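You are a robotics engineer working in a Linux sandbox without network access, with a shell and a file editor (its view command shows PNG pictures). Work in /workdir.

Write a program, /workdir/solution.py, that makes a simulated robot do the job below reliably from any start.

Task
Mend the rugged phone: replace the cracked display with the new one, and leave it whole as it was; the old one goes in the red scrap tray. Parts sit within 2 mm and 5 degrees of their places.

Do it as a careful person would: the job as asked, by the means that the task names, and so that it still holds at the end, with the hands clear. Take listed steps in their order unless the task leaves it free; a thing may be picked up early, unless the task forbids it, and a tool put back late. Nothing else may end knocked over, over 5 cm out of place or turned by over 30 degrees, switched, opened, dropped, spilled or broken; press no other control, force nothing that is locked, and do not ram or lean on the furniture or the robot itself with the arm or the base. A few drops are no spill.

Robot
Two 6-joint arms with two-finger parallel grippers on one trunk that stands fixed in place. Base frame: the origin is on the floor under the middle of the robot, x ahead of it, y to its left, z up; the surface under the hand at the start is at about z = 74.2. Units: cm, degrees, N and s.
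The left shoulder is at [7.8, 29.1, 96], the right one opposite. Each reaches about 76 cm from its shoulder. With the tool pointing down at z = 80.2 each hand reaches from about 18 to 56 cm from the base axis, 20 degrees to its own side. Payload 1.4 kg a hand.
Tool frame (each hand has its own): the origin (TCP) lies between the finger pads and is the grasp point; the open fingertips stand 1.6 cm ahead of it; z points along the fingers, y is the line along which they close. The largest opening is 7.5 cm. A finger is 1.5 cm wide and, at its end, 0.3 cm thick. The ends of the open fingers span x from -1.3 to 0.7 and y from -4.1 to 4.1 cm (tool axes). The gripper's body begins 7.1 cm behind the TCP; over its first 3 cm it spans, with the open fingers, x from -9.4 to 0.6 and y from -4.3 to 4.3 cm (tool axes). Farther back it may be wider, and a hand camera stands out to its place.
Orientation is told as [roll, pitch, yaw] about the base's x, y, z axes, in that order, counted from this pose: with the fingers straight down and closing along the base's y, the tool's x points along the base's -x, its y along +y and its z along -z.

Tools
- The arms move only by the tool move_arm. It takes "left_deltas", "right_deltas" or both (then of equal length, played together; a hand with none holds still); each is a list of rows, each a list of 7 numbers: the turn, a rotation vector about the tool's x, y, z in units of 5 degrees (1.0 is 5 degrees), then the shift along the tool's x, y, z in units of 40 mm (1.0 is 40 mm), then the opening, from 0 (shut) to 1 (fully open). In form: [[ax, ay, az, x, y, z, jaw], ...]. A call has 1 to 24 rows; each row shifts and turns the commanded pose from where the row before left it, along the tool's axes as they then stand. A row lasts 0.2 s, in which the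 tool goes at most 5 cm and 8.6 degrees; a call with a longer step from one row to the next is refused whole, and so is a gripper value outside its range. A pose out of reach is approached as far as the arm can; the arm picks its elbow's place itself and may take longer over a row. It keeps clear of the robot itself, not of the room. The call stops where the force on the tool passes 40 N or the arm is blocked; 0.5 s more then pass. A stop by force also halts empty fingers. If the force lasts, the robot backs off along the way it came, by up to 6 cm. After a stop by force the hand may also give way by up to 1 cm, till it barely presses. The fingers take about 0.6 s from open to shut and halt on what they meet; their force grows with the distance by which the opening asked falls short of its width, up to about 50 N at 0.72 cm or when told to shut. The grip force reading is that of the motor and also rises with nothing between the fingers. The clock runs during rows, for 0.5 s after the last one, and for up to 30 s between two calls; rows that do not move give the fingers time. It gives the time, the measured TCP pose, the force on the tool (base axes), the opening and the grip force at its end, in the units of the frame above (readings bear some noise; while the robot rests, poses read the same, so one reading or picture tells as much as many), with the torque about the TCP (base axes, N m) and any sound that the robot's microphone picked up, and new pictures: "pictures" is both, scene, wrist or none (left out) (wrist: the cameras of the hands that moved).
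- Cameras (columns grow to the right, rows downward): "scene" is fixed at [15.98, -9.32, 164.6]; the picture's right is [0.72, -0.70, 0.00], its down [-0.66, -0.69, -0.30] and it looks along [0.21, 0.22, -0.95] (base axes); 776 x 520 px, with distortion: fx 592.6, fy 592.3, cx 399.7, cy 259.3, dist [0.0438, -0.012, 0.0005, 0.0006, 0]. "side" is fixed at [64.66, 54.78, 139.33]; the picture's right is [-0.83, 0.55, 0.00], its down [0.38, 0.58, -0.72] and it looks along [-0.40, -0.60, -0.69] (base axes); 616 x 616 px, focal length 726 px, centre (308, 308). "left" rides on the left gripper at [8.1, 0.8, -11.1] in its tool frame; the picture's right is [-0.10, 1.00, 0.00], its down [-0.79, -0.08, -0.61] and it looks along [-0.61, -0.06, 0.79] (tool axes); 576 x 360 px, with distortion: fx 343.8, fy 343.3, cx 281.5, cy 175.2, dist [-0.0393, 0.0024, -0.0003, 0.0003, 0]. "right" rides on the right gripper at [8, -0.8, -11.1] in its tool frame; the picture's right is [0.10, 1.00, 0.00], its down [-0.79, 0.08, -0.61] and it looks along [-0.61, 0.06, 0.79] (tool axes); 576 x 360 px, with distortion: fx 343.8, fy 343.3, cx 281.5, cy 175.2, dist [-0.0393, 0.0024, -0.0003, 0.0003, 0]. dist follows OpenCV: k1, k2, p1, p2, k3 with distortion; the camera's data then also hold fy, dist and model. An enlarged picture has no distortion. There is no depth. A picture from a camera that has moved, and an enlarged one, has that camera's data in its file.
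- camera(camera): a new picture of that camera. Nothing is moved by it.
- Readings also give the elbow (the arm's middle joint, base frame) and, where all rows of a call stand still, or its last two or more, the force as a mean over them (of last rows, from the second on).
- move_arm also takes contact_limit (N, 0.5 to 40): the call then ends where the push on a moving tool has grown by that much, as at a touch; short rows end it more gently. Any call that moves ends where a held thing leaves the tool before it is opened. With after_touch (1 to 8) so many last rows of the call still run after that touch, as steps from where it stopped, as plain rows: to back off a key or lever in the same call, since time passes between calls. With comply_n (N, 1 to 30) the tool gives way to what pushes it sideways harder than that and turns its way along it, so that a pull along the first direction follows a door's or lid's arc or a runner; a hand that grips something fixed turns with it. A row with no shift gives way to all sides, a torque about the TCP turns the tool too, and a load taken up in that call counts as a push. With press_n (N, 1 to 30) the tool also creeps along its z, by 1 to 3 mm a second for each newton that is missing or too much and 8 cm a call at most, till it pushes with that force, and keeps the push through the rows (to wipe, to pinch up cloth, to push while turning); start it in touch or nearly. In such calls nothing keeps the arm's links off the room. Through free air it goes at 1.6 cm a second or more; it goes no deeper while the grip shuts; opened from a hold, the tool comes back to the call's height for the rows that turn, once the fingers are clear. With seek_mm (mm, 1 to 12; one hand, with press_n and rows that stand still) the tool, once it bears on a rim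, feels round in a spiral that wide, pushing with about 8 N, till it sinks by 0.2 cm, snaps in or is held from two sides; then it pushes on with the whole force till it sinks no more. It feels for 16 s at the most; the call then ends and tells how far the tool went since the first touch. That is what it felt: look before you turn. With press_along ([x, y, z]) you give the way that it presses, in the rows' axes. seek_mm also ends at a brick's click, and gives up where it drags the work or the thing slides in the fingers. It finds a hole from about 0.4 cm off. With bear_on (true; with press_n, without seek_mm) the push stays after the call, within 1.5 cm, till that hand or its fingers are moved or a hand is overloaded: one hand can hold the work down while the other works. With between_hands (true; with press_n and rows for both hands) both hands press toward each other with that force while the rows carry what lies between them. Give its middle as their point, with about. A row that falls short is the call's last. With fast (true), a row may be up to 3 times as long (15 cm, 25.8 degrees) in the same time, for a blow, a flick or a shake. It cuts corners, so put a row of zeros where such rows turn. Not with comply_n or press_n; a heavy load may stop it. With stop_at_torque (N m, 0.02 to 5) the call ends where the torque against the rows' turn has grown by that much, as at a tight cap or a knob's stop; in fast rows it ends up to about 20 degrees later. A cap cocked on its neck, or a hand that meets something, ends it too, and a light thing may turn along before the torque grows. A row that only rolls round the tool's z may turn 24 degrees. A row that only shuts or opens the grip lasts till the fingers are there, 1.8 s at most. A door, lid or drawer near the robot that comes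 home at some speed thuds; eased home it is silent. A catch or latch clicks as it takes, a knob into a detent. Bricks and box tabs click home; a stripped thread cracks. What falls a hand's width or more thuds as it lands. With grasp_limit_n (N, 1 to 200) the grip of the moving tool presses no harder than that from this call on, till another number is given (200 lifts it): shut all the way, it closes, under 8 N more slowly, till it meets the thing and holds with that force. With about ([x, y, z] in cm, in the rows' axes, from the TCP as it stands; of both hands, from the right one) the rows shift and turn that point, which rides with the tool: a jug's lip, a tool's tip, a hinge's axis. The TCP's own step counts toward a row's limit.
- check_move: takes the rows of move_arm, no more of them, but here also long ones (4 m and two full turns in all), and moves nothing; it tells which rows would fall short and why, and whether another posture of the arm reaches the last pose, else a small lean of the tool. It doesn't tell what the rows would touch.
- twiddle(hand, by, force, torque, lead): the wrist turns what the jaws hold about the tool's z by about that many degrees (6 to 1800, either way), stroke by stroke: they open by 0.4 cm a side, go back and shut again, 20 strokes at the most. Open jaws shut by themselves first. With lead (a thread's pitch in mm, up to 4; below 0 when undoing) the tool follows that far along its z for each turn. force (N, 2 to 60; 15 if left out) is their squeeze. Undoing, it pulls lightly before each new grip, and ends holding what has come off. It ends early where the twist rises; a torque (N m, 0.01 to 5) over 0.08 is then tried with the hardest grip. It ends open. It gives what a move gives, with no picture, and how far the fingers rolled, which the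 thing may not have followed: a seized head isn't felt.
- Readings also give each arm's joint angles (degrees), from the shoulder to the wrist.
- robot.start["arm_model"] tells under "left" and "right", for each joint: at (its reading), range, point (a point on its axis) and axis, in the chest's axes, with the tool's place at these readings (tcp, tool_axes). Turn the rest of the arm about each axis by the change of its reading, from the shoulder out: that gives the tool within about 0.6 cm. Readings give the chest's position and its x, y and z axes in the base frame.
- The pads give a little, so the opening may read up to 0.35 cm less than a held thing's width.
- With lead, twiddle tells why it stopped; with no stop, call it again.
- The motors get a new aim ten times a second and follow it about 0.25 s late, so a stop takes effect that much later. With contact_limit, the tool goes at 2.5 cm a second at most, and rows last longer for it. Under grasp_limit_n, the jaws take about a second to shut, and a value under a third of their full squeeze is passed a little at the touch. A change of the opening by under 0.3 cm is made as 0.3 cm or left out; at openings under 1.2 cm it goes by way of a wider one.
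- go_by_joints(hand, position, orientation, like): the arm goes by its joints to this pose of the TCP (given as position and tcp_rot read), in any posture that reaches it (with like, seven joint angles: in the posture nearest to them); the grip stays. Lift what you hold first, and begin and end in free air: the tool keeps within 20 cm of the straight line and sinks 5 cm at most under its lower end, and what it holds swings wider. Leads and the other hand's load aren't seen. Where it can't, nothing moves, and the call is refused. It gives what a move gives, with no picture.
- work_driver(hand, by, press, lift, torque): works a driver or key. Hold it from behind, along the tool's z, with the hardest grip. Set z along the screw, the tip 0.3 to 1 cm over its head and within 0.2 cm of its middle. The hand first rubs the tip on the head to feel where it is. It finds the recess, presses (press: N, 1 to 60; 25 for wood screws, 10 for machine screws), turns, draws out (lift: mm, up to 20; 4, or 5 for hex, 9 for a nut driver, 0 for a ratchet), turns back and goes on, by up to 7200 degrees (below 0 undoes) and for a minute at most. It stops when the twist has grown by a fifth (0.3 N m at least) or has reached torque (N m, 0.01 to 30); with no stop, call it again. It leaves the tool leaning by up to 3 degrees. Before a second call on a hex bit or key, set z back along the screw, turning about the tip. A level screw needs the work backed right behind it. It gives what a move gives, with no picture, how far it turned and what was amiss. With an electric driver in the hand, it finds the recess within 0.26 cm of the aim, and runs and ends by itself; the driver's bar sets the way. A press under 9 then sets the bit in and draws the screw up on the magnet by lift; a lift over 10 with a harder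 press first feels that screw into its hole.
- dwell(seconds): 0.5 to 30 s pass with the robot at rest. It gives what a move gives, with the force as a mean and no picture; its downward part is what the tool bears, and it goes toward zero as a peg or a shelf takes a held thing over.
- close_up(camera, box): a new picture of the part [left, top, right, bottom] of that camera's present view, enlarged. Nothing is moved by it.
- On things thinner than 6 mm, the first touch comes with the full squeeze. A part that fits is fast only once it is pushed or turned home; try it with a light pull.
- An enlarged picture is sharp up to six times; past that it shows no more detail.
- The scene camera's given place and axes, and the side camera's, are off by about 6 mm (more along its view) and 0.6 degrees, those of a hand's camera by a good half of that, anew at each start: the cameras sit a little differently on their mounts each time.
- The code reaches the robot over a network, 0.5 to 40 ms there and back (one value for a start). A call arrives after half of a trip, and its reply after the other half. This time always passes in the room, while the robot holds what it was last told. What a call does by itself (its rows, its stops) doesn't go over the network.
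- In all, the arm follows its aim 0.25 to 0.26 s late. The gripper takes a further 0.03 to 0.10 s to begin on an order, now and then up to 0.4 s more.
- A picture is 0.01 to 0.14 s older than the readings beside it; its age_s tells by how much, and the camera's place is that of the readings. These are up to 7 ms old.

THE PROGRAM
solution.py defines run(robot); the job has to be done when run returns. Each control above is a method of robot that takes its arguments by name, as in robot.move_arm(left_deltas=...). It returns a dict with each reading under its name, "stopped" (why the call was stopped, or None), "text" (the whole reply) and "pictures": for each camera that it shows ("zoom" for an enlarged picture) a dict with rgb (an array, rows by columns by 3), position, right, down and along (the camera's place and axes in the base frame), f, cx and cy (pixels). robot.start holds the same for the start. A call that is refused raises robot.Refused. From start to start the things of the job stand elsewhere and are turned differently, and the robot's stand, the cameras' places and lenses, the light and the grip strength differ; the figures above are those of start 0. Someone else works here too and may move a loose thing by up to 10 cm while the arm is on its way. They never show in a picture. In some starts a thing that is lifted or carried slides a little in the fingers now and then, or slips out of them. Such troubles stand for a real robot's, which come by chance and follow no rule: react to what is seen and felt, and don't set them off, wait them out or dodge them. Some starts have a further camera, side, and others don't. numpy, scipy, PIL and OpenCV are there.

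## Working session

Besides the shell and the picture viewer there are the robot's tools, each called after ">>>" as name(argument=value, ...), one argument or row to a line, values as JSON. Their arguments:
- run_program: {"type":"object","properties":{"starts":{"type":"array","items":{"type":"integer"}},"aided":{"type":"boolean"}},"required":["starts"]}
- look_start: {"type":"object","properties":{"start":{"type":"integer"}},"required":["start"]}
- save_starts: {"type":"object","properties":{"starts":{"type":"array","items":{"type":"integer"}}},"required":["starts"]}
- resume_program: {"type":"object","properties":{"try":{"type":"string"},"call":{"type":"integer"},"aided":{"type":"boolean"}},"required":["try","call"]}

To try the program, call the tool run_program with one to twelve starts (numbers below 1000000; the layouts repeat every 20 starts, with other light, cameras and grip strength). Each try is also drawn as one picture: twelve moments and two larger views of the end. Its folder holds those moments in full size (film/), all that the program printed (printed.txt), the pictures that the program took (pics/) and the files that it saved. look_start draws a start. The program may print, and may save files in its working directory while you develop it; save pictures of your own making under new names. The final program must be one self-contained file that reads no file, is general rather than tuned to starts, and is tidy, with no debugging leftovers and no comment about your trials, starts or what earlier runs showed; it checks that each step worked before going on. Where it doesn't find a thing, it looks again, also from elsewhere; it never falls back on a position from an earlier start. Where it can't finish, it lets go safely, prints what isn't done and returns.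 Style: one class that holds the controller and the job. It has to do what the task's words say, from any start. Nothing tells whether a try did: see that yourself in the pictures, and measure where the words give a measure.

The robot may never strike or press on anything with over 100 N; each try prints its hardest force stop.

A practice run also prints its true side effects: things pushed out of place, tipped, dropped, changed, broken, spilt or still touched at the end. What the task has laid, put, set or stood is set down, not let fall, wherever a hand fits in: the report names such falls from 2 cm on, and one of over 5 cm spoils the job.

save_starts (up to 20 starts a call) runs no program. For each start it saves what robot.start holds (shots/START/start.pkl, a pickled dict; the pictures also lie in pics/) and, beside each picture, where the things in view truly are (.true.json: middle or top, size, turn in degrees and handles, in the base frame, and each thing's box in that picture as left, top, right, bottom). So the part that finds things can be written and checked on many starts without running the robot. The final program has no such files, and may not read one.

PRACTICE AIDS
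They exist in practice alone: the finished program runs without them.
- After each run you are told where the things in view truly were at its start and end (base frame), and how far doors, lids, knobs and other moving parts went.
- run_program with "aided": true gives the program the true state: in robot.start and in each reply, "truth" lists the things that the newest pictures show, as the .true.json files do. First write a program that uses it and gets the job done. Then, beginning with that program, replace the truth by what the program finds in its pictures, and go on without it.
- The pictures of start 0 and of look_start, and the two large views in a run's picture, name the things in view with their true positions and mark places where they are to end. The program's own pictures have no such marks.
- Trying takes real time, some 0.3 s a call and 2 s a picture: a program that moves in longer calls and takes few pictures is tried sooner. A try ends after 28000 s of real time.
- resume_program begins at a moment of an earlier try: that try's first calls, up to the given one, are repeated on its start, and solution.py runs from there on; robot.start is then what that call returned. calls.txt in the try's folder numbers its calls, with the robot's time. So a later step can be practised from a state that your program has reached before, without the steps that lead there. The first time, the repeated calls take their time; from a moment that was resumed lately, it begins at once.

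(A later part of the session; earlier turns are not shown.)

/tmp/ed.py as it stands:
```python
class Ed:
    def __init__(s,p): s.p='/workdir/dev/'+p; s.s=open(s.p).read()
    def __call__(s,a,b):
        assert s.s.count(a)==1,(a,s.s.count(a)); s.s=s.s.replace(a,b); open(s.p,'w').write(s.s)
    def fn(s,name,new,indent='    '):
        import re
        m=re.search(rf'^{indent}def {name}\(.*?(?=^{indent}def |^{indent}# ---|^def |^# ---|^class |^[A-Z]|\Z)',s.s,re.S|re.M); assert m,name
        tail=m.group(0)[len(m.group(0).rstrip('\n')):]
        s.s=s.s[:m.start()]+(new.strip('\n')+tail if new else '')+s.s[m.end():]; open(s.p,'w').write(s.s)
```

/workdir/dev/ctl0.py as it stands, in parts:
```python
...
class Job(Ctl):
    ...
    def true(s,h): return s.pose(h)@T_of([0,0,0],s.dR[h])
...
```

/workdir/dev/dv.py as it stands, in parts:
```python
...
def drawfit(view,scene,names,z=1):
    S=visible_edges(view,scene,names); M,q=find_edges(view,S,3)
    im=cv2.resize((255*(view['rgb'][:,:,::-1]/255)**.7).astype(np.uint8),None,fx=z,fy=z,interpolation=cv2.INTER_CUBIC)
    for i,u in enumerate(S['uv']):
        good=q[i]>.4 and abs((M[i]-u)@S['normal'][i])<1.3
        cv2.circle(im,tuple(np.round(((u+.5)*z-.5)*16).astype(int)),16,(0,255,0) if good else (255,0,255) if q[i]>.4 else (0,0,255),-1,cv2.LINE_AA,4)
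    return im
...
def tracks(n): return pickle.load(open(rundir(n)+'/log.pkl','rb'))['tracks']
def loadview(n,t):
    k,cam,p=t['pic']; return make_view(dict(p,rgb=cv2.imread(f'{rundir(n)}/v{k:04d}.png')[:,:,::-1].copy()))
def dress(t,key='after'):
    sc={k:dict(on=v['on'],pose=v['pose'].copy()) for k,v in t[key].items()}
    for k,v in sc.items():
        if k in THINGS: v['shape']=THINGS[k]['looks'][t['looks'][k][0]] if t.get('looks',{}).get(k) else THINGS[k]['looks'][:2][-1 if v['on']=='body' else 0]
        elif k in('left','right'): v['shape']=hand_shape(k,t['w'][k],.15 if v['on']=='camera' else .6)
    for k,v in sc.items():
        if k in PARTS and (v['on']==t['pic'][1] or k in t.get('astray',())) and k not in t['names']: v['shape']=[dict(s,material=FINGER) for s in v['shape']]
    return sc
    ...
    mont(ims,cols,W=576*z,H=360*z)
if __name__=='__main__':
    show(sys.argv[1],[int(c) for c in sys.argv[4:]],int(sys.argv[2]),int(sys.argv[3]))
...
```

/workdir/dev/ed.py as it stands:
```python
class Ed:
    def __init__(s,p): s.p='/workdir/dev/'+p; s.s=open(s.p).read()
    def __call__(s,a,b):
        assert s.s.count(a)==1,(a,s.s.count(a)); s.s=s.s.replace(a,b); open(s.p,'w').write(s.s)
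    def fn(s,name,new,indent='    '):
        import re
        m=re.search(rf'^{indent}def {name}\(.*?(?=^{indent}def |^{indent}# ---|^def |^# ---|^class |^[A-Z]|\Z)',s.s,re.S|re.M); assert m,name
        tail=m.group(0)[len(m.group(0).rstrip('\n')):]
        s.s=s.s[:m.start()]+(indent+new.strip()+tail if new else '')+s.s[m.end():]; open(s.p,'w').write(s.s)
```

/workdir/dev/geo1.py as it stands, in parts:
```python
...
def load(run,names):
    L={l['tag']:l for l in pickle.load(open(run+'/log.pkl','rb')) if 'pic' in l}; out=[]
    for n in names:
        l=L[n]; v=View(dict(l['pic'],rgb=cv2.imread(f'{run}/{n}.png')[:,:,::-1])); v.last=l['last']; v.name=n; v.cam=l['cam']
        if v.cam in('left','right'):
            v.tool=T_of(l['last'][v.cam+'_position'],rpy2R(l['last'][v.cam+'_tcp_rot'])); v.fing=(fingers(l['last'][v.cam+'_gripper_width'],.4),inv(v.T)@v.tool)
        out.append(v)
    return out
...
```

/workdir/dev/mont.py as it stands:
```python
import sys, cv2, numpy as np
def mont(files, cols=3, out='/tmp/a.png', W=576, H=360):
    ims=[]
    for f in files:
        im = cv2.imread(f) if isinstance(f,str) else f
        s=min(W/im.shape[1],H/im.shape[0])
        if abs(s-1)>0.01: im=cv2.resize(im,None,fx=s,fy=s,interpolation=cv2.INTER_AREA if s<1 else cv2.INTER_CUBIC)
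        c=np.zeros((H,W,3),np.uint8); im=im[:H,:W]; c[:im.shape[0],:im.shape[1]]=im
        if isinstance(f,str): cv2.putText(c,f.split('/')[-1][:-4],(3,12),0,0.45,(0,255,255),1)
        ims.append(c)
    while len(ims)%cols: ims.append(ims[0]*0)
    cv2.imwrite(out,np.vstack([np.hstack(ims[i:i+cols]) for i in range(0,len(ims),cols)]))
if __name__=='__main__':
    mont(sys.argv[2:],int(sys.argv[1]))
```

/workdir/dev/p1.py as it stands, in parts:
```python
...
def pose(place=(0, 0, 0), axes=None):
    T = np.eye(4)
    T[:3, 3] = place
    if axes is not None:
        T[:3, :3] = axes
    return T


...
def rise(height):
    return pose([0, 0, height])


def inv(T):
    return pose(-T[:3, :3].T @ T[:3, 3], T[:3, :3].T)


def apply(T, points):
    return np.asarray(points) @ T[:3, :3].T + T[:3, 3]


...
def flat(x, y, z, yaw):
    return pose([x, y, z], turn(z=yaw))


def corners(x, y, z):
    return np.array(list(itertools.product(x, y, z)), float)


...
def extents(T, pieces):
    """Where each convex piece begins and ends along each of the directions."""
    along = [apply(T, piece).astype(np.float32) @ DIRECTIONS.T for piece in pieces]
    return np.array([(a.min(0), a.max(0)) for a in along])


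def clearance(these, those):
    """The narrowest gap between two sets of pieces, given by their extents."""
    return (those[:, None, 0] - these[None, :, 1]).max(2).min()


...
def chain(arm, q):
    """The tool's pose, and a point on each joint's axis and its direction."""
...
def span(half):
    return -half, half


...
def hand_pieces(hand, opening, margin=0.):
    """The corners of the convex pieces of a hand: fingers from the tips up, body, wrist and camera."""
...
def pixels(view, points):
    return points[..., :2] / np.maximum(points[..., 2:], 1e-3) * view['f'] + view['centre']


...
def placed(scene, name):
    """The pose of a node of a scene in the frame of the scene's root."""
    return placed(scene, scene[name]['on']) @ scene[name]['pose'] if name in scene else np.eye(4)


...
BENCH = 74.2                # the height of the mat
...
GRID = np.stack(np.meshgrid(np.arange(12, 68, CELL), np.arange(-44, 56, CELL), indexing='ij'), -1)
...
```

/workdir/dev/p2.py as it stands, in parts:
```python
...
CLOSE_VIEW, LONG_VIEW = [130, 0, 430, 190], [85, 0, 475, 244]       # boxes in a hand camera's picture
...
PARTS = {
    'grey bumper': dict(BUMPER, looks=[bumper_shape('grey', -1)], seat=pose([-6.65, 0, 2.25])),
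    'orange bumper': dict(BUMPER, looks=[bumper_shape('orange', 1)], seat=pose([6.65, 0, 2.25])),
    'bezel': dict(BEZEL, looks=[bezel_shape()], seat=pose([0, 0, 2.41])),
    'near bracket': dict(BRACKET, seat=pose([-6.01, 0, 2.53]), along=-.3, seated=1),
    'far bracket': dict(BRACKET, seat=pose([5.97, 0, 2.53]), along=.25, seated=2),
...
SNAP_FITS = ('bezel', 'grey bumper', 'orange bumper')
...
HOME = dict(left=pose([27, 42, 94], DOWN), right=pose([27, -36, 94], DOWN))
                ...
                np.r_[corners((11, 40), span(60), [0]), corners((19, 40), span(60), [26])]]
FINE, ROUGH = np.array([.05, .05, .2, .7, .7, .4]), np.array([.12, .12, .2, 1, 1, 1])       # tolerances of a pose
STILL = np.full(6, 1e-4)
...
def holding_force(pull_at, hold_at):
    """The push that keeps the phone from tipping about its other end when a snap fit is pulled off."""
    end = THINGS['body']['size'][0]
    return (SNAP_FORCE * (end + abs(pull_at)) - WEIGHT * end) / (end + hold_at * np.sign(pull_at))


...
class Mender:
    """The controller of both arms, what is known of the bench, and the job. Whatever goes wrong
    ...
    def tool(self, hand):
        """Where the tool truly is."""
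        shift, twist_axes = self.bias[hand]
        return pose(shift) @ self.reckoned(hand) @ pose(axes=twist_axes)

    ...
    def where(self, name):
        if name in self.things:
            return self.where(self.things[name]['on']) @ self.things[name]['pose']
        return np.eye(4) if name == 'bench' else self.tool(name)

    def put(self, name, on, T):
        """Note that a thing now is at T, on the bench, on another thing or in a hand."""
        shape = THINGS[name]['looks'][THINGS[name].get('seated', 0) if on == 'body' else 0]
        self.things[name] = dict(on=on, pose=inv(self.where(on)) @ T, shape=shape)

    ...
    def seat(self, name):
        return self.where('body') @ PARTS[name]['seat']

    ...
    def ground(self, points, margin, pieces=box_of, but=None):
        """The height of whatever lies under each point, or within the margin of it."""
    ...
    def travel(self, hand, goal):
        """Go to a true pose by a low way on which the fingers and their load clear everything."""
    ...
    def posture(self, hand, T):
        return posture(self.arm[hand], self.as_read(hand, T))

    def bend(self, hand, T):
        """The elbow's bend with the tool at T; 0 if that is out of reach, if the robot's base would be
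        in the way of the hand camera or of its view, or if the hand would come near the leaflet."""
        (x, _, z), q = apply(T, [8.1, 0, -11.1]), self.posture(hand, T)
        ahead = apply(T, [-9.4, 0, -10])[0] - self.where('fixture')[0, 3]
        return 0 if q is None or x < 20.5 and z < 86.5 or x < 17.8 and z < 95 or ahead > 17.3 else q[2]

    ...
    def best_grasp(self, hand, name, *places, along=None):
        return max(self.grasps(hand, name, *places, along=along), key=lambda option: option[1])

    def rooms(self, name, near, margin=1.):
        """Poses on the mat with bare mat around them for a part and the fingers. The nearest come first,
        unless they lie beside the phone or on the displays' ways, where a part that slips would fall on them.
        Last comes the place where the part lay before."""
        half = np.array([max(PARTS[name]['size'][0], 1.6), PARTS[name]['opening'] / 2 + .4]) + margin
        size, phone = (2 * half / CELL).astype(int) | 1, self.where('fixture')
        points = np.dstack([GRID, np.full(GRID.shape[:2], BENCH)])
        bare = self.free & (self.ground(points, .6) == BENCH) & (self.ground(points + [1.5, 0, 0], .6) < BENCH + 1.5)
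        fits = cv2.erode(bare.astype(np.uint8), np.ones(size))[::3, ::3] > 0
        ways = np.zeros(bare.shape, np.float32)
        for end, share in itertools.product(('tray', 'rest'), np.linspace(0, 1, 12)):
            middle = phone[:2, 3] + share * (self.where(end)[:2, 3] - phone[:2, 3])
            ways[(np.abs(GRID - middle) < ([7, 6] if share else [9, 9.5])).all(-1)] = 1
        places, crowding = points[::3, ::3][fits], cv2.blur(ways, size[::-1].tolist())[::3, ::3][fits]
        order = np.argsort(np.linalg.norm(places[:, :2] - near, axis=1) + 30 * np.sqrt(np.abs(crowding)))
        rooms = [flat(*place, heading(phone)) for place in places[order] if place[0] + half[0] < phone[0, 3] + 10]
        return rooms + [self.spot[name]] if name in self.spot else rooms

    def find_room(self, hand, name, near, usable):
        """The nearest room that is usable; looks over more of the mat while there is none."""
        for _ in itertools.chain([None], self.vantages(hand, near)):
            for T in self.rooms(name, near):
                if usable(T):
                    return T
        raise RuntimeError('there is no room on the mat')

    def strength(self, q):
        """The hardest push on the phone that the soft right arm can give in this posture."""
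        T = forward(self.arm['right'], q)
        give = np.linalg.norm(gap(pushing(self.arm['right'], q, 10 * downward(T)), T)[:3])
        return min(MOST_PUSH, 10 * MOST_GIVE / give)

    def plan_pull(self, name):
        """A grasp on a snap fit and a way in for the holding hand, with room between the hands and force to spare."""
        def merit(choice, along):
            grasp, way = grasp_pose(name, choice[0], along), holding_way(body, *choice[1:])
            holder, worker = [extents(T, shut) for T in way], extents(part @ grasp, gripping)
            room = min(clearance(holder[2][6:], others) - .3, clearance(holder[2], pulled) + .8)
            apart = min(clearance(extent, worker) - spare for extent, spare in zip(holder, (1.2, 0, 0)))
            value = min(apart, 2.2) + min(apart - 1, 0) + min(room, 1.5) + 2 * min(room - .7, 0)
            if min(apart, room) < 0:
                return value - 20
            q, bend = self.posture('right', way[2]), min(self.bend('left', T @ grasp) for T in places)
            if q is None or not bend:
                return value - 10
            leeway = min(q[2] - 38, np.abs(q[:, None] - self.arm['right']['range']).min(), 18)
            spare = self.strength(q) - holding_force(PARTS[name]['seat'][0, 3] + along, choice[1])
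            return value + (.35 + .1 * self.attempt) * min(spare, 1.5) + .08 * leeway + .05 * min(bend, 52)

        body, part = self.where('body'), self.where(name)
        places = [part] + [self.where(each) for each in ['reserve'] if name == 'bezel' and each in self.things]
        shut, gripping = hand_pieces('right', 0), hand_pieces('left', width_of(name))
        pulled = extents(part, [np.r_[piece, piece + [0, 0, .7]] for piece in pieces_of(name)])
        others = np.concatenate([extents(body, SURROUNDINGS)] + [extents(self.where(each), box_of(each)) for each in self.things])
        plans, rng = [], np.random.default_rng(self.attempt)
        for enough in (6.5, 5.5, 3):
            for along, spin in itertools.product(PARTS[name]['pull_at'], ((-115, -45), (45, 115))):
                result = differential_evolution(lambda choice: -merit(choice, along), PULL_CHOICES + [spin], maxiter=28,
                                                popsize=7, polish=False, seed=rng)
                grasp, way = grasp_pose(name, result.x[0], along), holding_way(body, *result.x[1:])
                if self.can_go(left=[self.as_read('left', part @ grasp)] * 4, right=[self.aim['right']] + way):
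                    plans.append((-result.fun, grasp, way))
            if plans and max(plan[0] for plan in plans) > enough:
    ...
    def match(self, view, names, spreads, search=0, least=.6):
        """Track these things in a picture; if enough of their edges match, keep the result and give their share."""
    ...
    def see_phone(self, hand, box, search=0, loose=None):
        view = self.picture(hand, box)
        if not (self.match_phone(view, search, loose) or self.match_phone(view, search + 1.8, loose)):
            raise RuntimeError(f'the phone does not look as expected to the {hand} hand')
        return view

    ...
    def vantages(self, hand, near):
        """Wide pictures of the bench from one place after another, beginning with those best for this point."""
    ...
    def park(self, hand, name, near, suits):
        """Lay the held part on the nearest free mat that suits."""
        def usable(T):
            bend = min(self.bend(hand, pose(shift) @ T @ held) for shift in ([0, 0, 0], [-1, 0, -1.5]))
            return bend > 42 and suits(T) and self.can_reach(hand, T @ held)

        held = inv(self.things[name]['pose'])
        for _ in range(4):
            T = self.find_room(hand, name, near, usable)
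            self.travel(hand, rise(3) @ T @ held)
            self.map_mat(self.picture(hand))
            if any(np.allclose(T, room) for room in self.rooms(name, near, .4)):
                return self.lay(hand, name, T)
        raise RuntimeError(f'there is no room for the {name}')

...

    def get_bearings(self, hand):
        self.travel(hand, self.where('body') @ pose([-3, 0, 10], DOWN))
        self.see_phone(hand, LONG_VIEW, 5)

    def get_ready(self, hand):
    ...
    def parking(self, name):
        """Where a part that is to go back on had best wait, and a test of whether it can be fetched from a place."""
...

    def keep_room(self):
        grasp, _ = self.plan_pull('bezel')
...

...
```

View /tmp/a.png

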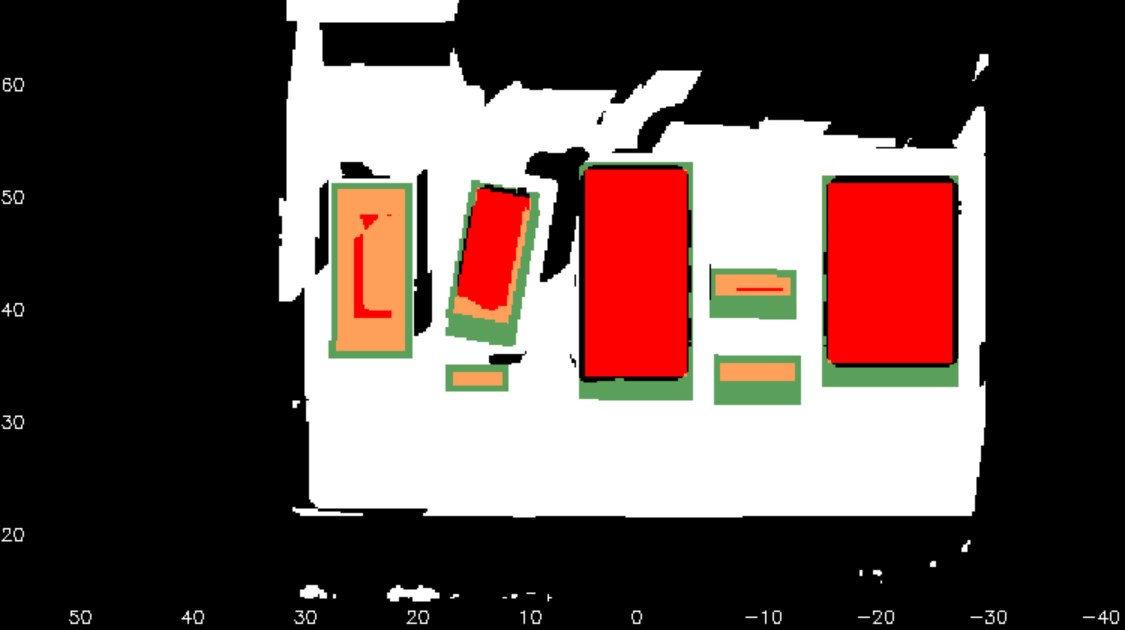

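```bash
cd /workdir; python3 - <<'E'
import json,glob
for s in range(20):
    t=json.load(open(glob.glob(f'/workdir/shots/{s}/pics/*scene*.true.json')[0]))['things']
    d={x['name']:x for x in t}
    print(s,[ (k[:9],v.get('centre',v.get('top'))[:2],v.get('yaw')) for k,v in d.items() if k in('rugged phone body','new display','red scrap tray')],[k for k in d if k not in ('rugged phone body','new display','red scrap tray','phone bezel','orange bumper','grey bumper','cracked display','scrap','screen rest')])
E
cat /tmp/t20.py | head -40
```

```text
0 [('rugged ph', [38.0, 9.5], -90.0), ('new displ', [38.9, 24.8], -80.0), ('red scrap', [38.0, -13.0], -90.0)] ['purple cloth', 'leaflet']
1 [('rugged ph', [43.0, -0.5], -90.0), ('new displ', [34.1, 13.3], -62.0), ('red scrap', [43.0, -23.0], -90.0)] ['purple cloth', 'leaflet']
2 [('rugged ph', [43.0, -0.5], -90.0), ('new displ', [41.8, 19.1], -70.0), ('red scrap', [43.0, -23.0], -90.0)] ['purple cloth', 'leaflet']
3 [('rugged ph', [38.0, 9.5], -90.0), ('new displ', [29.5, 27.3], -50.0), ('red scrap', [38.0, -13.0], -90.0)] ['leaflet', 'purple cloth']
4 [('rugged ph', [38.0, 9.5], -90.0), ('new displ', [48.1, 22.3], -112.0), ('red scrap', [38.0, -13.0], -90.0)] ['leaflet', 'purple cloth']
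5 [('rugged ph', [38.0, 9.5], -90.0), ('new displ', [41.6, 26.4], -97.0), ('red scrap', [38.0, -13.0], -90.0)] ['leaflet', 'purple cloth']
6 [('rugged ph', [38.0, 9.5], -90.0), ('new displ', [26.9, 19.8], -70.0), ('red scrap', [38.0, -13.0], -90.0)] ['purple cloth', 'leaflet']
7 [('rugged ph', [48.0, 4.5], -90.0), ('new displ', [45.5, 20.0], -59.0), ('red scrap', [48.0, -18.0], -90.0)] ['purple cloth', 'leaflet']
8 [('rugged ph', [38.0, 14.5], -90.0), ('new displ', [39.9, 35.6], -52.0), ('red scrap', [38.0, -8.0], -90.0)] ['leaflet', 'purple cloth']
9 [('rugged ph', [38.0, 14.5], -90.0), ('new displ', [35.7, 26.8], -117.0), ('red scrap', [38.0, -8.0], -90.0)] ['leaflet', 'purple cloth']
10 [('rugged ph', [43.0, 4.5], -90.0), ('new displ', [46.6, 19.2], -111.0), ('red scrap', [43.0, -18.0], -90.0)] []
11 [('rugged ph', [43.0, 9.5], -90.0), ('new displ', [51.0, 28.5], -51.0), ('red scrap', [43.0, -13.0], -90.0)] ['leaflet', 'purple cloth']
12 [('rugged ph', [48.0, 14.5], -90.0), ('new displ', [35.9, 26.8], -120.0), ('red scrap', [48.0, -8.0], -90.0)] ['purple cloth', 'leaflet']
13 [('rugged ph', [43.0, 19.5], -90.0), ('new displ', [32.9, 32.8], -74.0), ('red scrap', [43.0, -3.0], -90.0)] ['purple cloth', 'leaflet']
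14 [('rugged ph', [43.0, 9.5], -90.0), ('new displ', [45.7, 27.4], -77.0), ('red scrap', [43.0, -13.0], -90.0)] ['purple cloth']
15 [('rugged ph', [38.0, 4.5], -90.0), ('new displ', [38.8, 16.9], -63.0), ('red scrap', [38.0, -18.0], -90.0)] ['purple cloth', 'leaflet']
16 [('rugged ph', [38.0, 9.5], -90.0), ('new displ', [38.7, 29.2], -49.0), ('red scrap', [38.0, -13.0], -90.0)] ['leaflet', 'purple cloth']
17 [('rugged ph', [43.0, 9.5], -90.0), ('new displ', [44.5, 28.4], -79.0), ('red scrap', [43.0, -13.0], -90.0)] ['purple cloth', 'leaflet']
18 [('rugged ph', [38.0, 4.5], -90.0), ('new displ', [27.8, 15.9], -53.0), ('red scrap', [38.0, -18.0], -90.0)] ['purple cloth', 'leaflet']
19 [('rugged ph', [43.0, -0.5], -90.0), ('new displ', [44.5, 12.2], -101.0), ('red scrap', [43.0, -23.0], -90.0)] ['leaflet', 'purple cloth']
exec(open('/workdir/dev/dv.py').read().split("if __name__")[0])
st=pickle.load(open('/workdir/shots/0/start.pkl','rb')); arm=arm_model(st,'right')
for d in sorted(glob.glob('/workdir/runs/04[1-7]_*')):
    try: L=pickle.load(open(d+'/log.pkl','rb'))['calls']
    except Exception: continue
    aim=None
    for a,l in zip(L,L[1:]):
        kw=l['kw']
        if kw.get('hand')=='right': aim=pose(kw['position'],turn(*kw['orientation'])@DOWN); continue
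        rows=kw.get('right_deltas')
        if rows is None or aim is None: continue
        for w in rows: aim=aim@pose(np.array(w[3:6])*4,Rotation.from_rotvec(np.array(w[:3])*5,degrees=True).as_matrix())
        r=a['rep']; e=l['rep']
        if e['stopped']: e=r
        T0=pose(e['right_position'],turn(*e['right_tcp_rot'])@DOWN)
        g=gap(aim,T0)
        if np.linalg.norm(g[:3])<5: continue
        q0=np.array(e['right_joint angles'])[JOINTS]; q=inverse(arm,aim,q0)
        print(d[-11:],l['n'],f'{np.linalg.norm(g[:3]):.1f} cm {np.linalg.norm(g[3:]):.1f} deg',g[:3].round(1),(q-q0).round(1) if q is not None else None,l['rep']['right_ft_force'],'BLOCKED' if l['rep']['stopped'] else '')
```

```bash
cd /workdir/dev; cp p1.py p1_059.py; cp p2.py p2_059.py; cat > e45.py <<'E'
from ed import Ed
e=Ed('p2.py')
e("""        bare = self.free & (self.ground(points, .6) == BENCH) & (self.ground(points + [1.5, 0, 0], .6) < BENCH + 1.5)
""","""        behind = self.ground(points + [1.5 * margin, 0, 0], .6)
        bare = self.free & (self.ground(points, .6) == BENCH) & (behind < BENCH + 1.5)
""")
e("def rooms(self, name, near, margin=1.):","def rooms(self, name, near, margin):")
e.fn('find_room','''def find_room(self, hand, name, near, usable):
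        """The nearest usable room, a tight one if need be; looks over more of the mat while there is none."""
        for _ in itertools.chain([None], self.vantages(hand, near)):
            for T in self.rooms(name, near, 1) + self.rooms(name, near, .4):
                if usable(T):
                    return T
        raise RuntimeError('there is no room on the mat')''')
e("self.rooms(name, near, .4)):\n                return self.lay","self.rooms(name, near, .1)):\n                return self.lay")
e("""FINE, ROUGH =""","""ROBOT_BASE = [corners((0, 17), span(45), (76, 86.5))]
FINE, ROUGH =""")
e("""            room = min(clearance(holder[2][6:], others) - .3, clearance(holder[2], pulled) + .8)
""","""            room = min(clearance(holder[2][6:], others) - .3, clearance(holder[2], pulled) + .8,
                       clearance(holder[0], base) - 2.2)
""")
e("""        plans, rng = [], np.random""","""        base, plans, rng = extents(np.eye(4), ROBOT_BASE), [], np.random""")
e.fn('get_bearings','''def get_bearings(self, hand):
        display = self.where('cracked display')
        self.travel(hand, rise(6) @ display @ self.best_grasp(hand, 'cracked display', display)[0])
        self.see_phone(hand, LONG_VIEW, 5)''')
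E
PYTHONPATH=. python3 e45.py
cat > sim.py <<'E'
import sys; sys.path.insert(0,'/workdir/dev')
from dv import *
import json
def build(s):
    class R:
        start=pickle.load(open(f'/workdir/shots/{s}/start.pkl','rb'))
        def check_move(s,**k): return dict(text='ok')
    m=Mender(R())
    d={x['name']:x for x in json.load(open(glob.glob(f'/workdir/shots/{s}/pics/*scene*.true.json')[0]))['things']}
    c=d['rugged phone body']['centre']
    m.put('fixture','bench',flat(c[0],c[1],BENCH,0)); m.put('body','fixture',m.where('fixture'))
    for n in list(PARTS)[:-1]: m.put(n,'body',m.seat(n))
    m.put('tray','bench',flat(c[0],c[1]-22.5,BENCH,0))
    n=d['new display']; m.put('new display','bench',flat(*n['centre'][:2],BENCH+1.1,n['yaw']+90)); m.put('rest','bench',rise(-1.1)@m.where('new display'))
    m.free=(GRID[...,0]>c[0]-21)&(GRID[...,0]<c[0]+13)&(np.abs(GRID[...,1]-c[1])<29.5)
    m.vantages=lambda *a:iter(())
    return m
if __name__=='__main__':
  for s in map(int,sys.argv[1:]):
    m=build(s); print('== layout',s,m.where('fixture')[:2,3],flush=True)
    try:
        m.keep_room()
        for n in list(PARTS)[:5]:
            if n in SNAP_FITS:
                G,way=m.plan_pull(n); q=m.posture('right',way[2]); along=G[0,3]
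                hold=apply(inv(m.where('body'))@way[2],[0,0,1.6])[0]
                extra=f"hold {hold:.1f} str {m.strength(q):.1f} spare {m.strength(q)-holding_force(PARTS[n]['seat'][0,3]+along,hold):.1f} q {q.round()} apart {clearance(extents(way[2],hand_pieces('right',0)),extents(m.where(n)@G,hand_pieces('left',6.5))):.1f} base {clearance(extents(way[0],hand_pieces('right',0)),extents(np.eye(4),ROBOT_BASE)):.1f}"
            else: G=m.best_grasp('left',n,m.where(n))[0]; extra=''
            if n=='bezel': m.things.pop('reserve')
            m.put(n,'left',m.tool('left')@inv(G)); near,suits=m.parking(n)
            def usable(T): return min(m.bend('left', pose(shift) @ T @ G) for shift in ([0, 0, 0], [-1, 0, -1.5]))>42 and suits(T)
            R=m.rooms(n,near,1)[::5]; cnt=sum(usable(T) for T in R)*5
            T=m.find_room('left',n,near,usable); m.put(n,'bench',T)
            print(f'  {n:14s} lean {np.degrees(np.arcsin(G[0,2])):3.0f} rooms {cnt:4d} at {T[:2,3]} {extra}',flush=True)
        D=m.where('cracked display'); tr=m.where('tray')@rise(.4)
        print('  scrap',{h:(round(m.best_grasp(h,'cracked display',D,tr)[1]),round(m.best_grasp(h,'cracked display',D)[1]),round(m.best_grasp(h,'cracked display',tr)[1])) for h in HOME},'new',round(m.best_grasp('left','new display',m.where('new display'),m.seat('new display'))[1]))
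    except RuntimeError as e: print('  FAILED',e)
E
cd ..; export OMP_NUM_THREADS=1; (time python3 dev/sim.py 19 1 2 7 10 11 12 13 14 17 > /tmp/s1.txt 2>&1) & python3 dev/sim.py 0 3 4 5 6 8 9 15 16 18 > /tmp/s2.txt 2>&1; wait; cat /tmp/s1.txt /tmp/s2.txt
```

```text
Still running in the background as job /tmp/bash_jobs.1000/385e4f8d8d1e (pid 11816).
```

```bash
cd /workdir; grep -v "CHECK\|TRUTH" runs/059_start96/dev.txt | awk -F'[][]' '$2>=336 && $2<=416' | cut -c1-210; cat /tmp/c.py
```

```text
[336]    see l fixture s0.8 0.97 slack[-0.1   0.3   0.14 -0.34 -0.23 -0.22] new d[-0.02  0.01 -0.    0.   -0.   -0.07]
[336]    see l new dis s0 1.00
[336]   sits new display True [-0.03  0.03 -0.    0.   -0.   -0.07] [] TRUE [38.0, 9.5, 76.8] [76.6, 77.1] t0
[336] =====  far bracket t=449
[342]    see l far bra s2 1.00 far b[ 0.05  0.17 -0.14  0.01 -0.06  0.63]
[344]    see l far bra s0.6 1.00 far b[ 0.02  0.01 -0.01  0.   -0.07 -0.02]
[349]    see l far bra s0 1.00 far b[ 0.   -0.04  0.03 -0.   -0.02  0.25]
[353]    see l far bra s0 1.00 far b[ 0.01 -0.02  0.07 -0.   -0.02 -0.06]
[355]   grasp far bracket w=4.3 lean 10 held [-0.    0.    0.01 -0.11  0.14  0.  ]
[357]    see l far bra s0.4 1.00 far b[ 0.04  0.    0.06 -0.03 -0.1   0.03]
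[357]   measure_hold far bracket [0.38 0.   1.73]
[361]    see l fixture s1.5 0.88 slack[-0.16 -0.04 -0.26 -0.12 -0.28 -0.35]
[361]    see l far bra s0 0.59
[361]    see l far bra s0.8 0.68 far b[ 0.35 -0.01 -0.33 -0.02  0.12  0.01]
[364]    see l fixture s0 0.87 slack[ 0.04  0.04  0.06 -0.15  0.    0.13]
[364]    see l far bra s0 0.60
[364]    see l far bra s0.8 0.81 far b[ 0.19 -0.01 -0.18  0.02  0.09 -0.06]
[366]    see l fixture s0 0.88 slack[-0.06 -0.03 -0.08  0.06 -0.07 -0.05]
[366]    see l far bra s0 0.82
[366]   align far bracket (0, 0.3) -> [-0.01  0.32]
[367]   lower far bracket [-0.04  0.34  0.11  0.08  0.1   0.  ]
[368]    see l fixture s0 0.96 slack[ 0.1   0.03  0.2  -0.1   0.29  0.05]
[368]    see l far bra s0 0.89
[368]   feel far bracket [ 0.02  0.3   0.33 -0.02 -0.19  0.04] hold [ 0.23 -0.01  1.93] TRUE [43.8, 9.8, 77.4] [77.2, 77.6] t0
[371]    see l fixture s0 0.87 slack[ 0.04 -0.16 -0.06  0.11 -0.17  0.04]
[371]    see l far bra s0 0.80
[373]    see l fixture s0 0.88 slack[-0.05 -0.03 -0.07  0.01 -0.1   0.1 ]
[373]    see l far bra s0 0.77
[373]   align far bracket [0. 0.] -> [ 0.04 -0.01]
[374]   lower far bracket [-0.08  0.05  0.04 -0.58  0.66  0.35]
[375]    see l fixture s0 0.96 slack[ 0.04  0.07  0.14 -0.    0.24  0.08]
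[375]    see l far bra s0 0.87
[375]   sits far bracket True [-0.04 -0.01  0.19 -0.59  0.42  0.44] [0] TRUE [43.8, 9.5, 77.3] [77.1, 77.5] t1
[379]    see l fixture s0.8 0.85 slack[-0.1  -0.07 -0.24  0.06 -0.35 -0.21] far b[-0.13 -0.01  0.14  0.06 -0.02 -0.81]
[379]    see l far bra s0 0.62
[379]   sits far bracket True [-0.13 -0.01  0.14  0.06 -0.02 -0.81] [] TRUE [43.8, 9.5, 77.1] [76.7, 77.5] t26
[379] =====  near bracket t=485
[384]    see l near br s2 1.00 near [-0.36 -0.3  -0.46  0.    0.01 -0.47]
[386]    see l near br s0.6 0.99 near [ 0.02 -0.07  0.01  0.   -0.   -0.05]
[390]    see l near br s0 1.00 near [-0.03 -0.03  0.01  0.   -0.    0.06]
[392]   grasp near bracket w=4.3 lean -0 held [-0.17  0.   -0.06  0.32  0.21  0.  ]
[394]    see l near br s0.4 1.00 near [ 0.09  0.    0.08 -0.02 -0.02  0.02]
[394]   measure_hold near bracket [-0.17  0.    1.74]
[397]    see l fixture s1.5 0.98 slack[ 0.3  -0.19  0.28  0.3   0.88  0.43]
[397]    see l near br s0 0.87
[400]    see l fixture s0 0.96 slack[-0.06  0.04  0.02  0.08 -0.03 -0.24]
[400]    see l near br s0 0.78
[400]   align near bracket (0, 0.3) -> [-0.05  0.23]
[401]   lower near bracket [-0.09  0.27  0.28  0.22 -0.03 -0.26]
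[402]    see l fixture s0 0.96 slack[ 0.05 -0.01  0.04  0.05  0.09  0.03]
[402]    see l near br s0 0.70
[402]    see l near br s0.8 0.88 near [ 0.11  0.   -0.1  -0.02 -0.05  0.01]
[402]   feel near bracket [-0.04  0.28  0.33  0.27 -0.12 -0.22] hold [-0.16  0.    1.73] TRUE [31.9, 9.8, 77.3] [77.1, 77.5] t1
[409]    see l fixture s0 0.97 slack[-0.01 -0.03 -0.03 -0.07  0.01  0.26]
[409]    see l near br s0 0.73
[409]    see l near br s0.8 0.86 near [ 0.13 -0.   -0.14  0.02  0.02 -0.05]
[409]   align near bracket [0. 0.] -> [ 0.04 -0.02]
[410]   lower near bracket [-0.09  0.07 -0.05  0.2   0.58  0.2 ]
[411]    see l fixture s0 0.96 slack[ 0.05  0.03  0.06 -0.05 -0.16  0.03]
[411]    see l near br s0 1.00
[411]   sits near bracket True [-0.03  0.04  0.01  0.15  0.74  0.24] [0] TRUE [31.9, 9.6, 76.9] [76.7, 77.2] t1
[415]    see l fixture s0.8 0.99 slack[-0.1   0.01 -0.19  0.09  0.1  -0.18] near [-0.09  0.05  0.06 -0.01  0.01  0.52]
[415]    see l near br s0 1.00
[415]   sits near bracket True [-0.09  0.05  0.06 -0.01  0.01  0.52] [] TRUE [31.9, 9.6, 76.9] [76.7, 77.1] t0
[415] =====  bezel t=517
import sys; sys.path.insert(0,'/workdir/dev')
from dv import *
# crops around a part: RUN:call ...
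name=sys.argv[1].replace('_',' '); ims=[]
for a in sys.argv[2:]:
    run,c=a.rsplit(':',1); ts=[t for t in tracks(run) if t['pic'][0]==int(c)]; t=ts[-1]; v=loadview(run,t); sc=dress(t)
    uv=pixels(v,apply(placed(sc,name),[0,0,.2])); z=2
    raw=cv2.resize((255*(v['rgb'][:,:,::-1]/255)**.7).astype(np.uint8),None,fx=z,fy=z,interpolation=cv2.INTER_CUBIC)
    for im in (raw,drawfit(v,sc,[name],z)):
        im=cv2.getRectSubPix(im,(576,200),tuple(map(float,uv*z))); cv2.putText(im,a,(3,12),0,.45,(0,255,255),1); ims.append(im)
mont(ims,2,W=576,H=200)
```

```bash
cd /workdir; python3 - <<'E'
import glob,re
for f in sorted(glob.glob('runs/05[2-9]_*/dev.txt')):
    L=open(f).read().split('\n'); out=[]
    for i,l in enumerate(L):
        m=re.match(r'\[(\d+)\]\s+see l fixture s\S+ (\S+) slack\[[^\]]*\] (near |far b)\[([^\]]*)\]',l)
        if m and re.search(r'see l (near br|far bra) s0 ',L[i+1]):
            sh=L[i+1].split()[-1]; t=re.search(r'TRUE.* t(\d+)',L[i+2]) 
            out.append(f"{m[1]}{m[3][0]}:{sh}"+(f'(t{t[1]})' if t else ''))
    print(f[5:16],' '.join(out))
E
cat /tmp/s1.txt /tmp/s2.txt
```

```text
052_start80 195n:0.97 197n:0.96 201n:0.89 219f:0.70 221f:0.64 224f:0.73 359f:0.83 387n:1.00 393f:0.69 396n:1.00 402f:0.75 405n:0.98 411f:0.72 414n:0.97 420f:0.73 423n:0.98 429f:0.73 432n:1.00 438f:0.71 441n:1.00 447f:0.73 450n:0.99 456f:0.76 459n:1.00
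052_start81 203n:0.98 205n:0.93 214n:0.85 233f:0.98 235f:0.93 241f:0.98 383f:1.00 421n:0.94
052_start83 208n:0.89 210n:0.94 213n:0.89 236f:0.79 238f:0.69 241f:0.64 386f:0.29 554f:0.74 595n:0.75
052_start84 183n:0.89 185n:0.86 190n:0.86 207f:0.59 209f:0.69 213f:0.80 382f:0.71 450n:0.18
055_start84 862f:0.70(t0)
057_start85 192n:0.95 194n:0.89 199n:0.89 218f:0.74 220f:0.69 224f:0.41 359f:0.62(t0) 406n:0.95(t0)
057_start86 195n:0.94 197n:0.93 202n:1.00 209n:1.00 228f:0.37 230f:0.63 239f:0.60 257f:0.62 424f:0.57(t0) 496n:1.00(t0)
057_start87 203n:0.91 205n:0.91 209n:0.91 215n:0.90 235f:0.91 237f:0.96 242f:0.97
057_start88 195n:0.91 197n:0.89 202n:0.87 221f:0.68 223f:0.68 227f:0.75 347f:0.68(t26) 354f:0.64 356f:0.57 361f:0.74 416f:0.58(t0) 453n:1.00(t0)
058_start87 198n:0.95 200n:0.89 206n:0.91 226f:0.98 228f:0.90 233f:0.90 430f:0.92(t0) 467n:0.92(t0) 474n:0.94 476n:0.95 485n:0.89 517n:0.96(t0)
058_start89 261n:0.94 263n:0.90 266n:0.88 296f:0.77 298f:0.79 305f:0.76 533f:0.89(t0) 606n:0.94(t0) 659f:0.79(t0) 662n:0.92(t0)
058_start90 194n:0.95 196n:0.87 200n:0.88 219f:0.99 221f:1.00 229f:0.99
058_start94 186n:0.96 188n:0.88 193n:0.89 212f:0.93 214f:0.89 221f:0.85 407f:0.92(t0) 512n:1.00(t0)
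059_start89 209n:0.95 211n:0.89 214n:0.86 235f:0.80 237f:0.79 242f:0.72 392f:0.78(t0) 443n:1.00(t0) 543f:0.78(t0) 546n:0.54(t34) 549n:0.56(t34) 553n:0.57 555n:0.56 558n:0.56 651n:0.22 657f:0.81(t0) 692f:0.79(t0) 743f:0.83(t0) 819n:0.94(t0)
059_start90 191n:0.98 193n:0.88 196n:0.89 215f:1.00 217f:0.99 222f:1.00 494f:1.00(t0) 528n:0.98(t0)
059_start96 202n:0.98 204n:1.00 211n:0.95 230f:0.86 232f:0.80 237f:0.83 379f:0.62(t26) 415n:1.00(t0) 503f:0.57(t26) 506f:0.58(t26) 510f:0.57 512f:0.57 515f:0.57 584f:0.53(t1) 590f:0.75(t1) 594f:0.80(t1) 598f:0.76 600f:0.75 604f:0.77 633f:0.86(t0) 636n:0.95(t0)
059_start97 186n:0.95 188n:0.88 191n:0.87 236f:0.88 238f:0.87 242f:0.89 248f:0.87
059_start98 187n:0.89 189n:0.93 194n:0.95 213f:0.90 215f:0.90 219f:0.81 351f:1.00(t0) 394n:0.98(t0)
059_start99 190n:0.98 192n:0.86 196n:0.79 215f:0.96 217f:0.97 221f:0.95
== layout 19 [43.  -0.5]
  grey bumper    lean  29 rooms   35 at [ 34.8 -11. ] hold -0.5 str 13.0 spare 1.8 q [19. 57. 90. 12. 33. 36.] apart 2.6 base 17.1
  orange bumper  lean  18 rooms    0 at [ 40.8 -11. ] hold 1.1 str 10.7 spare 1.1 q [ 28.  44. 132. -50.  76. 100.] apart 2.6 base 9.9
  bezel          lean  31 rooms   40 at [43.2 23.2] hold -0.1 str 13.0 spare 1.8 q [25. 60. 67. 46. 56. 28.] apart 1.4 base 22.4
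  near bracket   lean   0 rooms  150 at [33.6 13.6] 
  FAILED there is no room on the mat
== layout 1 [43.  -0.5]
  grey bumper    lean  29 rooms  300 at [48.6 16. ] hold -0.5 str 13.0 spare 1.8 q [19. 57. 90. 12. 33. 36.] apart 2.6 base 17.1
  orange bumper  lean  18 rooms   70 at [44.4 23.2] hold 1.0 str 10.7 spare 0.9 q [ 28.  44. 133. -51.  77. 100.] apart 2.8 base 9.7
  bezel          lean  31 rooms   15 at [ 40.8 -11. ] hold 0.2 str 13.0 spare 1.4 q [25. 60. 67. 47. 57. 27.] apart 1.5 base 22.6
  near bracket   lean   0 rooms  105 at [40.2 23.8] 
  far bracket    lean  20 rooms   40 at [48.6 24.4] 
  scrap {'left': (0, 58, 0), 'right': (58, 58, 58)} new 58
== layout 2 [43.  -0.5]
  grey bumper    lean  29 rooms   40 at [50.4 12.4] hold -0.5 str 13.0 spare 1.8 q [19. 57. 90. 12. 33. 36.] apart 2.6 base 17.1
  orange bumper  lean  18 rooms    0 at [46.2 10.6] hold 1.0 str 10.7 spare 0.9 q [ 28.  44. 133. -51.  77. 100.] apart 2.8 base 9.7
  bezel          lean  31 rooms   15 at [ 40.8 -11. ] hold 0.2 str 13.0 spare 1.4 q [25. 60. 67. 47. 57. 27.] apart 1.5 base 22.6
  near bracket   lean   0 rooms   95 at [31.2 10.6] 
  far bracket    lean  20 rooms   15 at [42.  10.6] 
  scrap {'left': (0, 58, 0), 'right': (58, 58, 58)} new 58
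== layout 7 [48.   4.5]
  grey bumper    lean  29 rooms   85 at [34.8 25. ] hold -0.8 str 13.0 spare 2.3 q [22. 71. 62. 27. 34. 40.] apart 2.9 base 22.6
  orange bumper  lean  22 rooms   55 at [55.2 28.6] hold 0.8 str 8.7 spare -1.3 q [  29.   55.  115.  -52.   46. -101.] apart 2.5 base 17.4
  bezel          lean  31 rooms   30 at [40.8 -6.2] hold 0.3 str 13.0 spare 1.2 q [24. 70. 56. 34. 43. 29.] apart 2.2 base 23.0
  near bracket   lean   0 rooms  285 at [34.8 14.2] 
  far bracket    lean  25 rooms   40 at [55.2 20.2] 
  scrap {'left': (0, 56, 0), 'right': (52, 52, 58)} new 56
== layout 10 [43.   4.5]
  grey bumper    lean  30 rooms  100 at [34.8 21.4] hold -0.8 str 13.0 spare 2.3 q [25. 60. 86.  8. 35. 41.] apart 3.0 base 17.0
  orange bumper  lean  11 rooms   20 at [46.8 28.6] hold 2.2 str 9.1 spare 0.4 q [  32.   52.  123.  -55.   48. -100.] apart 2.4 base 14.2
  bezel          lean  30 rooms   15 at [40.8 -6.2] hold 0.3 str 13.0 spare 1.1 q [29. 65. 58. 46. 56. 35.] apart 1.4 base 22.4
  near bracket   lean   0 rooms   80 at [30.6 15.4] 
  far bracket    lean  15 rooms   25 at [39.  29.2] 
  scrap {'left': (0, 58, 0), 'right': (55, 55, 58)} new 58
== layout 11 [43.   9.5]
  grey bumper    lean  27 rooms  270 at [35.4 24.4] hold -0.2 str 13.0 spare 1.4 q [29. 64. 80.  3. 37. 53.] apart 3.0 base 17.2
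  orange bumper  lean   6 rooms   85 at [39.  33.4] hold 3.2 str 8.2 spare 0.2 q [ 39.  52. 115. -46.  59. -97.] apart 2.4 base 14.1
  bezel          lean  31 rooms   15 at [40.8 -0.8] hold 0.2 str 13.0 spare 1.4 q [33. 68. 57. 38. 51. 41.] apart 1.4 base 21.0
  near bracket   lean   0 rooms  175 at [31.2 20.2] 
  far bracket    lean  10 rooms   80 at [34.8 32.8] 
  scrap {'left': (49, 58, 49), 'right': (52, 52, 58)} new 58
== layout 12 [48.  14.5]
  grey bumper    lean  31 rooms  170 at [36.6 38.2] hold -1.3 str 11.2 spare 1.1 q [31. 78. 57. -1. 32. 53.] apart 3.6 base 21.5
  orange bumper  lean  12 rooms  220 at [52.8 27.4] hold 2.5 str 7.1 spare -1.3 q [ 40.  62.  95. -40.  57. -99.] apart 2.5 base 18.3
  bezel          lean  30 rooms   65 at [48.  38.2] hold -0.7 str 10.8 spare 0.5 q [ 31.  78.  60. -10.  34.  66.] apart 3.5 base 20.6
  near bracket   lean   0 rooms  570 at [48.6 30.4] 
  far bracket    lean  15 rooms  235 at [33.6  9.4] 
  scrap {'left': (49, 58, 49), 'right': (0, 0, 58)} new 58
== layout 13 [43.  19.5]
  grey bumper    lean  31 rooms  155 at [48.6 32.8] hold -1.8 str 10.7 spare 1.1 q [39. 75. 56. 11. 42. 62.] apart 2.9 base 17.0
  orange bumper  lean   2 rooms  130 at [33.  43.6] hold 3.4 str 7.1 spare -0.7 q [ 49.  60.  92. -30.  71. -94.] apart 2.6 base 13.9
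  bezel          lean   0 rooms   45 at [44.4 43.6] hold 2.8 str 7.5 spare -0.3 q [  55.   59.   88.  -19.   88. -100.] apart 3.0 base 10.7
  near bracket   lean   0 rooms  250 at [44.4 35.8] 
  far bracket    lean   0 rooms  240 at [31.2 10. ] 
  scrap {'left': (56, 58, 56), 'right': (0, 0, 58)} new 58
== layout 14 [43.   9.5]
  grey bumper    lean  27 rooms   45 at [34.2 25.6] hold -0.2 str 13.0 spare 1.4 q [29. 64. 80.  2. 37. 53.] apart 3.0 base 17.2
== layout 0 [38.   9.5]
  grey bumper    lean  19 rooms   45 at [45.  -0.8] hold 0.0 str 13.0 spare 1.2 q [32. 59. 92. -7. 35. 55.] apart 2.2 base 13.8
  orange bumper  lean   2 rooms   35 at [30.  -0.8] hold 3.5 str 8.7 spare 1.0 q [  44.   47.  123.  -45.   65. -100.] apart 2.5 base 9.6
  bezel          lean   0 rooms    0 at [31.2 33.4] hold 1.6 str 9.3 spare 0.4 q [ 54.  44. 124. -41.  88. -99.] apart 3.1 base 4.4
  near bracket   lean   0 rooms   85 at [42.  34.6] 
  far bracket    lean   0 rooms   60 at [40.8 -0.2] 
  scrap {'left': (52, 58, 52), 'right': (55, 55, 58)} new 58
== layout 3 [38.   9.5]
  grey bumper    lean  19 rooms  285 at [43.8 27.4] hold 0.0 str 13.0 spare 1.2 q [32. 59. 92. -7. 35. 55.] apart 2.2 base 13.8
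  orange bumper  lean   0 rooms   80 at [39.6 33.4] hold 3.4 str 8.7 spare 0.8 q [ 44.  48. 124. -49.  64. -95.] apart 2.5 base 9.4
  bezel          lean   0 rooms   20 at [31.2 -0.8] hold 1.5 str 9.6 spare 0.6 q [ 55.  44. 124. -39.  91. -99.] apart 3.1 base 3.9
  near bracket   lean   0 rooms  120 at [39.6 25. ] 
  far bracket    lean   0 rooms   35 at [45. 19.] 
  scrap {'left': (52, 58, 52), 'right': (55, 55, 58)} new 58
== layout 4 [38.   9.5]
  grey bumper    lean  19 rooms   55 at [42.6 33.4] hold 0.0 str 13.0 spare 1.2 q [32. 59. 92. -7. 35. 55.] apart 2.2 base 13.8
  orange bumper  lean   0 rooms   45 at [30.  -0.8] hold 3.4 str 8.7 spare 0.8 q [ 44.  48. 124. -49.  64. -95.] apart 2.5 base 9.4
  bezel          lean   0 rooms   35 at [31.2 30.4] hold 2.1 str 9.2 spare 0.8 q [  53.   44.  123.  -40.   87. -101.] apart 3.1 base 5.0
  near bracket   lean   0 rooms  165 at [31.8 22.6] 
  far bracket    lean   0 rooms  100 at [36.  22.6] 
  scrap {'left': (52, 58, 52), 'right': (55, 55, 58)} new 58
== layout 5 [38.   9.5]
  grey bumper    lean  19 rooms   10 at [45.  -0.8] hold 0.0 str 13.0 spare 1.2 q [32. 59. 92. -7. 35. 55.] apart 2.2 base 13.8
  orange bumper  lean   1 rooms   80 at [30.  26.8] hold 3.3 str 8.8 spare 0.9 q [ 44.  47. 123. -45.  63. -97.] apart 2.5 base 9.7
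  bezel          lean   0 rooms   20 at [31.2 -0.8] hold 2.0 str 9.4 spare 0.9 q [  53.   44.  123.  -38.   88. -101.] apart 3.1 base 4.9
  near bracket   lean   0 rooms   25 at [34.2 34.6] 
  far bracket    lean   0 rooms   15 at [40.8 34.6] 
  scrap {'left': (52, 58, 52), 'right': (55, 55, 58)} new 58
== layout 6 [38.   9.5]
  grey bumper    lean  19 rooms   55 at [40.8 20.2] hold 0.0 str 13.0 spare 1.2 q [32. 59. 92. -7. 35. 55.] apart 2.2 base 13.8
  orange bumper  lean   0 rooms   45 at [45.  20.2] hold 3.4 str 8.7 spare 0.8 q [ 44.  48. 124. -49.  64. -95.] apart 2.5 base 9.4
  bezel          lean   0 rooms  115 at [37.8 31. ] hold 1.5 str 9.6 spare 0.6 q [ 55.  44. 124. -39.  91. -99.] apart 3.1 base 3.9
  near bracket   lean   0 rooms  125 at [36.6 23.2] 
  far bracket    lean   0 rooms  120 at [29.4 -2.6] 
  scrap {'left': (52, 58, 52), 'right': (55, 55, 58)} new 48
== layout 8 [38.  14.5]
  grey bumper    lean  19 rooms   35 at [40.8 25. ] hold -0.3 str 12.6 spare 1.3 q [37. 63. 84. -8. 39. 64.] apart 2.0 base 13.6
  orange bumper  lean   1 rooms   25 at [30.  27.4] hold 3.2 str 8.3 spare 0.3 q [  49.   49.  112.  -34.   68. -100.] apart 2.7 base 10.0
  bezel          lean   0 rooms   30 at [31.2  4. ] hold 1.5 str 8.8 spare -0.2 q [  58.   48.  114.  -34.   90. -100.] apart 3.4 base 4.7
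  near bracket   lean   0 rooms   35 at [30.  39.4] 
  far bracket    lean   0 rooms   35 at [45.  25.6] 
  scrap {'left': (56, 58, 56), 'right': (49, 49, 58)} new 58
== layout 9 [38.  14.5]
  grey bumper    lean  19 rooms   45 at [45.  4.] hold -0.3 str 12.6 spare 1.3 q [37. 63. 84. -8. 39. 64.] apart 2.0 base 13.6
  orange bumper  lean   0 rooms   35 at [30.  4.] hold 3.4 str 8.1 spare 0.3 q [ 49.  50. 113. -40.  68. -92.] apart 2.4 base 9.6
  bezel          lean   0 rooms   50 at [37.8 38.2] hold 2.2 str 8.8 spare 0.5 q [ 57.  49. 112. -32.  91. -99.] apart 3.1 base 5.1
```

```bash
cd /workdir; rm -f /tmp/a.png; cat > /tmp/c3.py <<'E'
import sys; sys.path.insert(0,'/workdir/dev')
from dv import *
ims=[]
for a in sys.argv[1:]:
    name={'f':'far bracket','n':'near bracket'}[a[-1]]
    run,c=a[:-1].rsplit(':',1); ts=[t for t in tracks(run) if t['pic'][0]==int(c)]; t=ts[-1]; v=loadview(run,t); sc=dress(t)
    uv=pixels(v,apply(placed(sc,name),[0,0,.2])); z=2
    raw=cv2.resize((255*(v['rgb'][:,:,::-1]/255)**.7).astype(np.uint8),None,fx=z,fy=z,interpolation=cv2.INTER_CUBIC)
    for im in (raw,drawfit(v,sc,[name],z)):
        im=cv2.getRectSubPix(im,(480,160),tuple(map(float,uv*z))); cv2.putText(im,a,(3,12),0,.45,(0,255,255),1); ims.append(im)
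mont(ims,4,W=480,H=160)
E
python3 /tmp/c3.py 57:85:359f 57:86:424f 57:88:347f 57:88:416f 59:96:379f 59:96:503f 59:96:584f 59:96:633f 59:89:546n 59:89:819n 52:83:386f 52:84:450n 52:84:382f 59:90:494f
```

```text
(no output)
```

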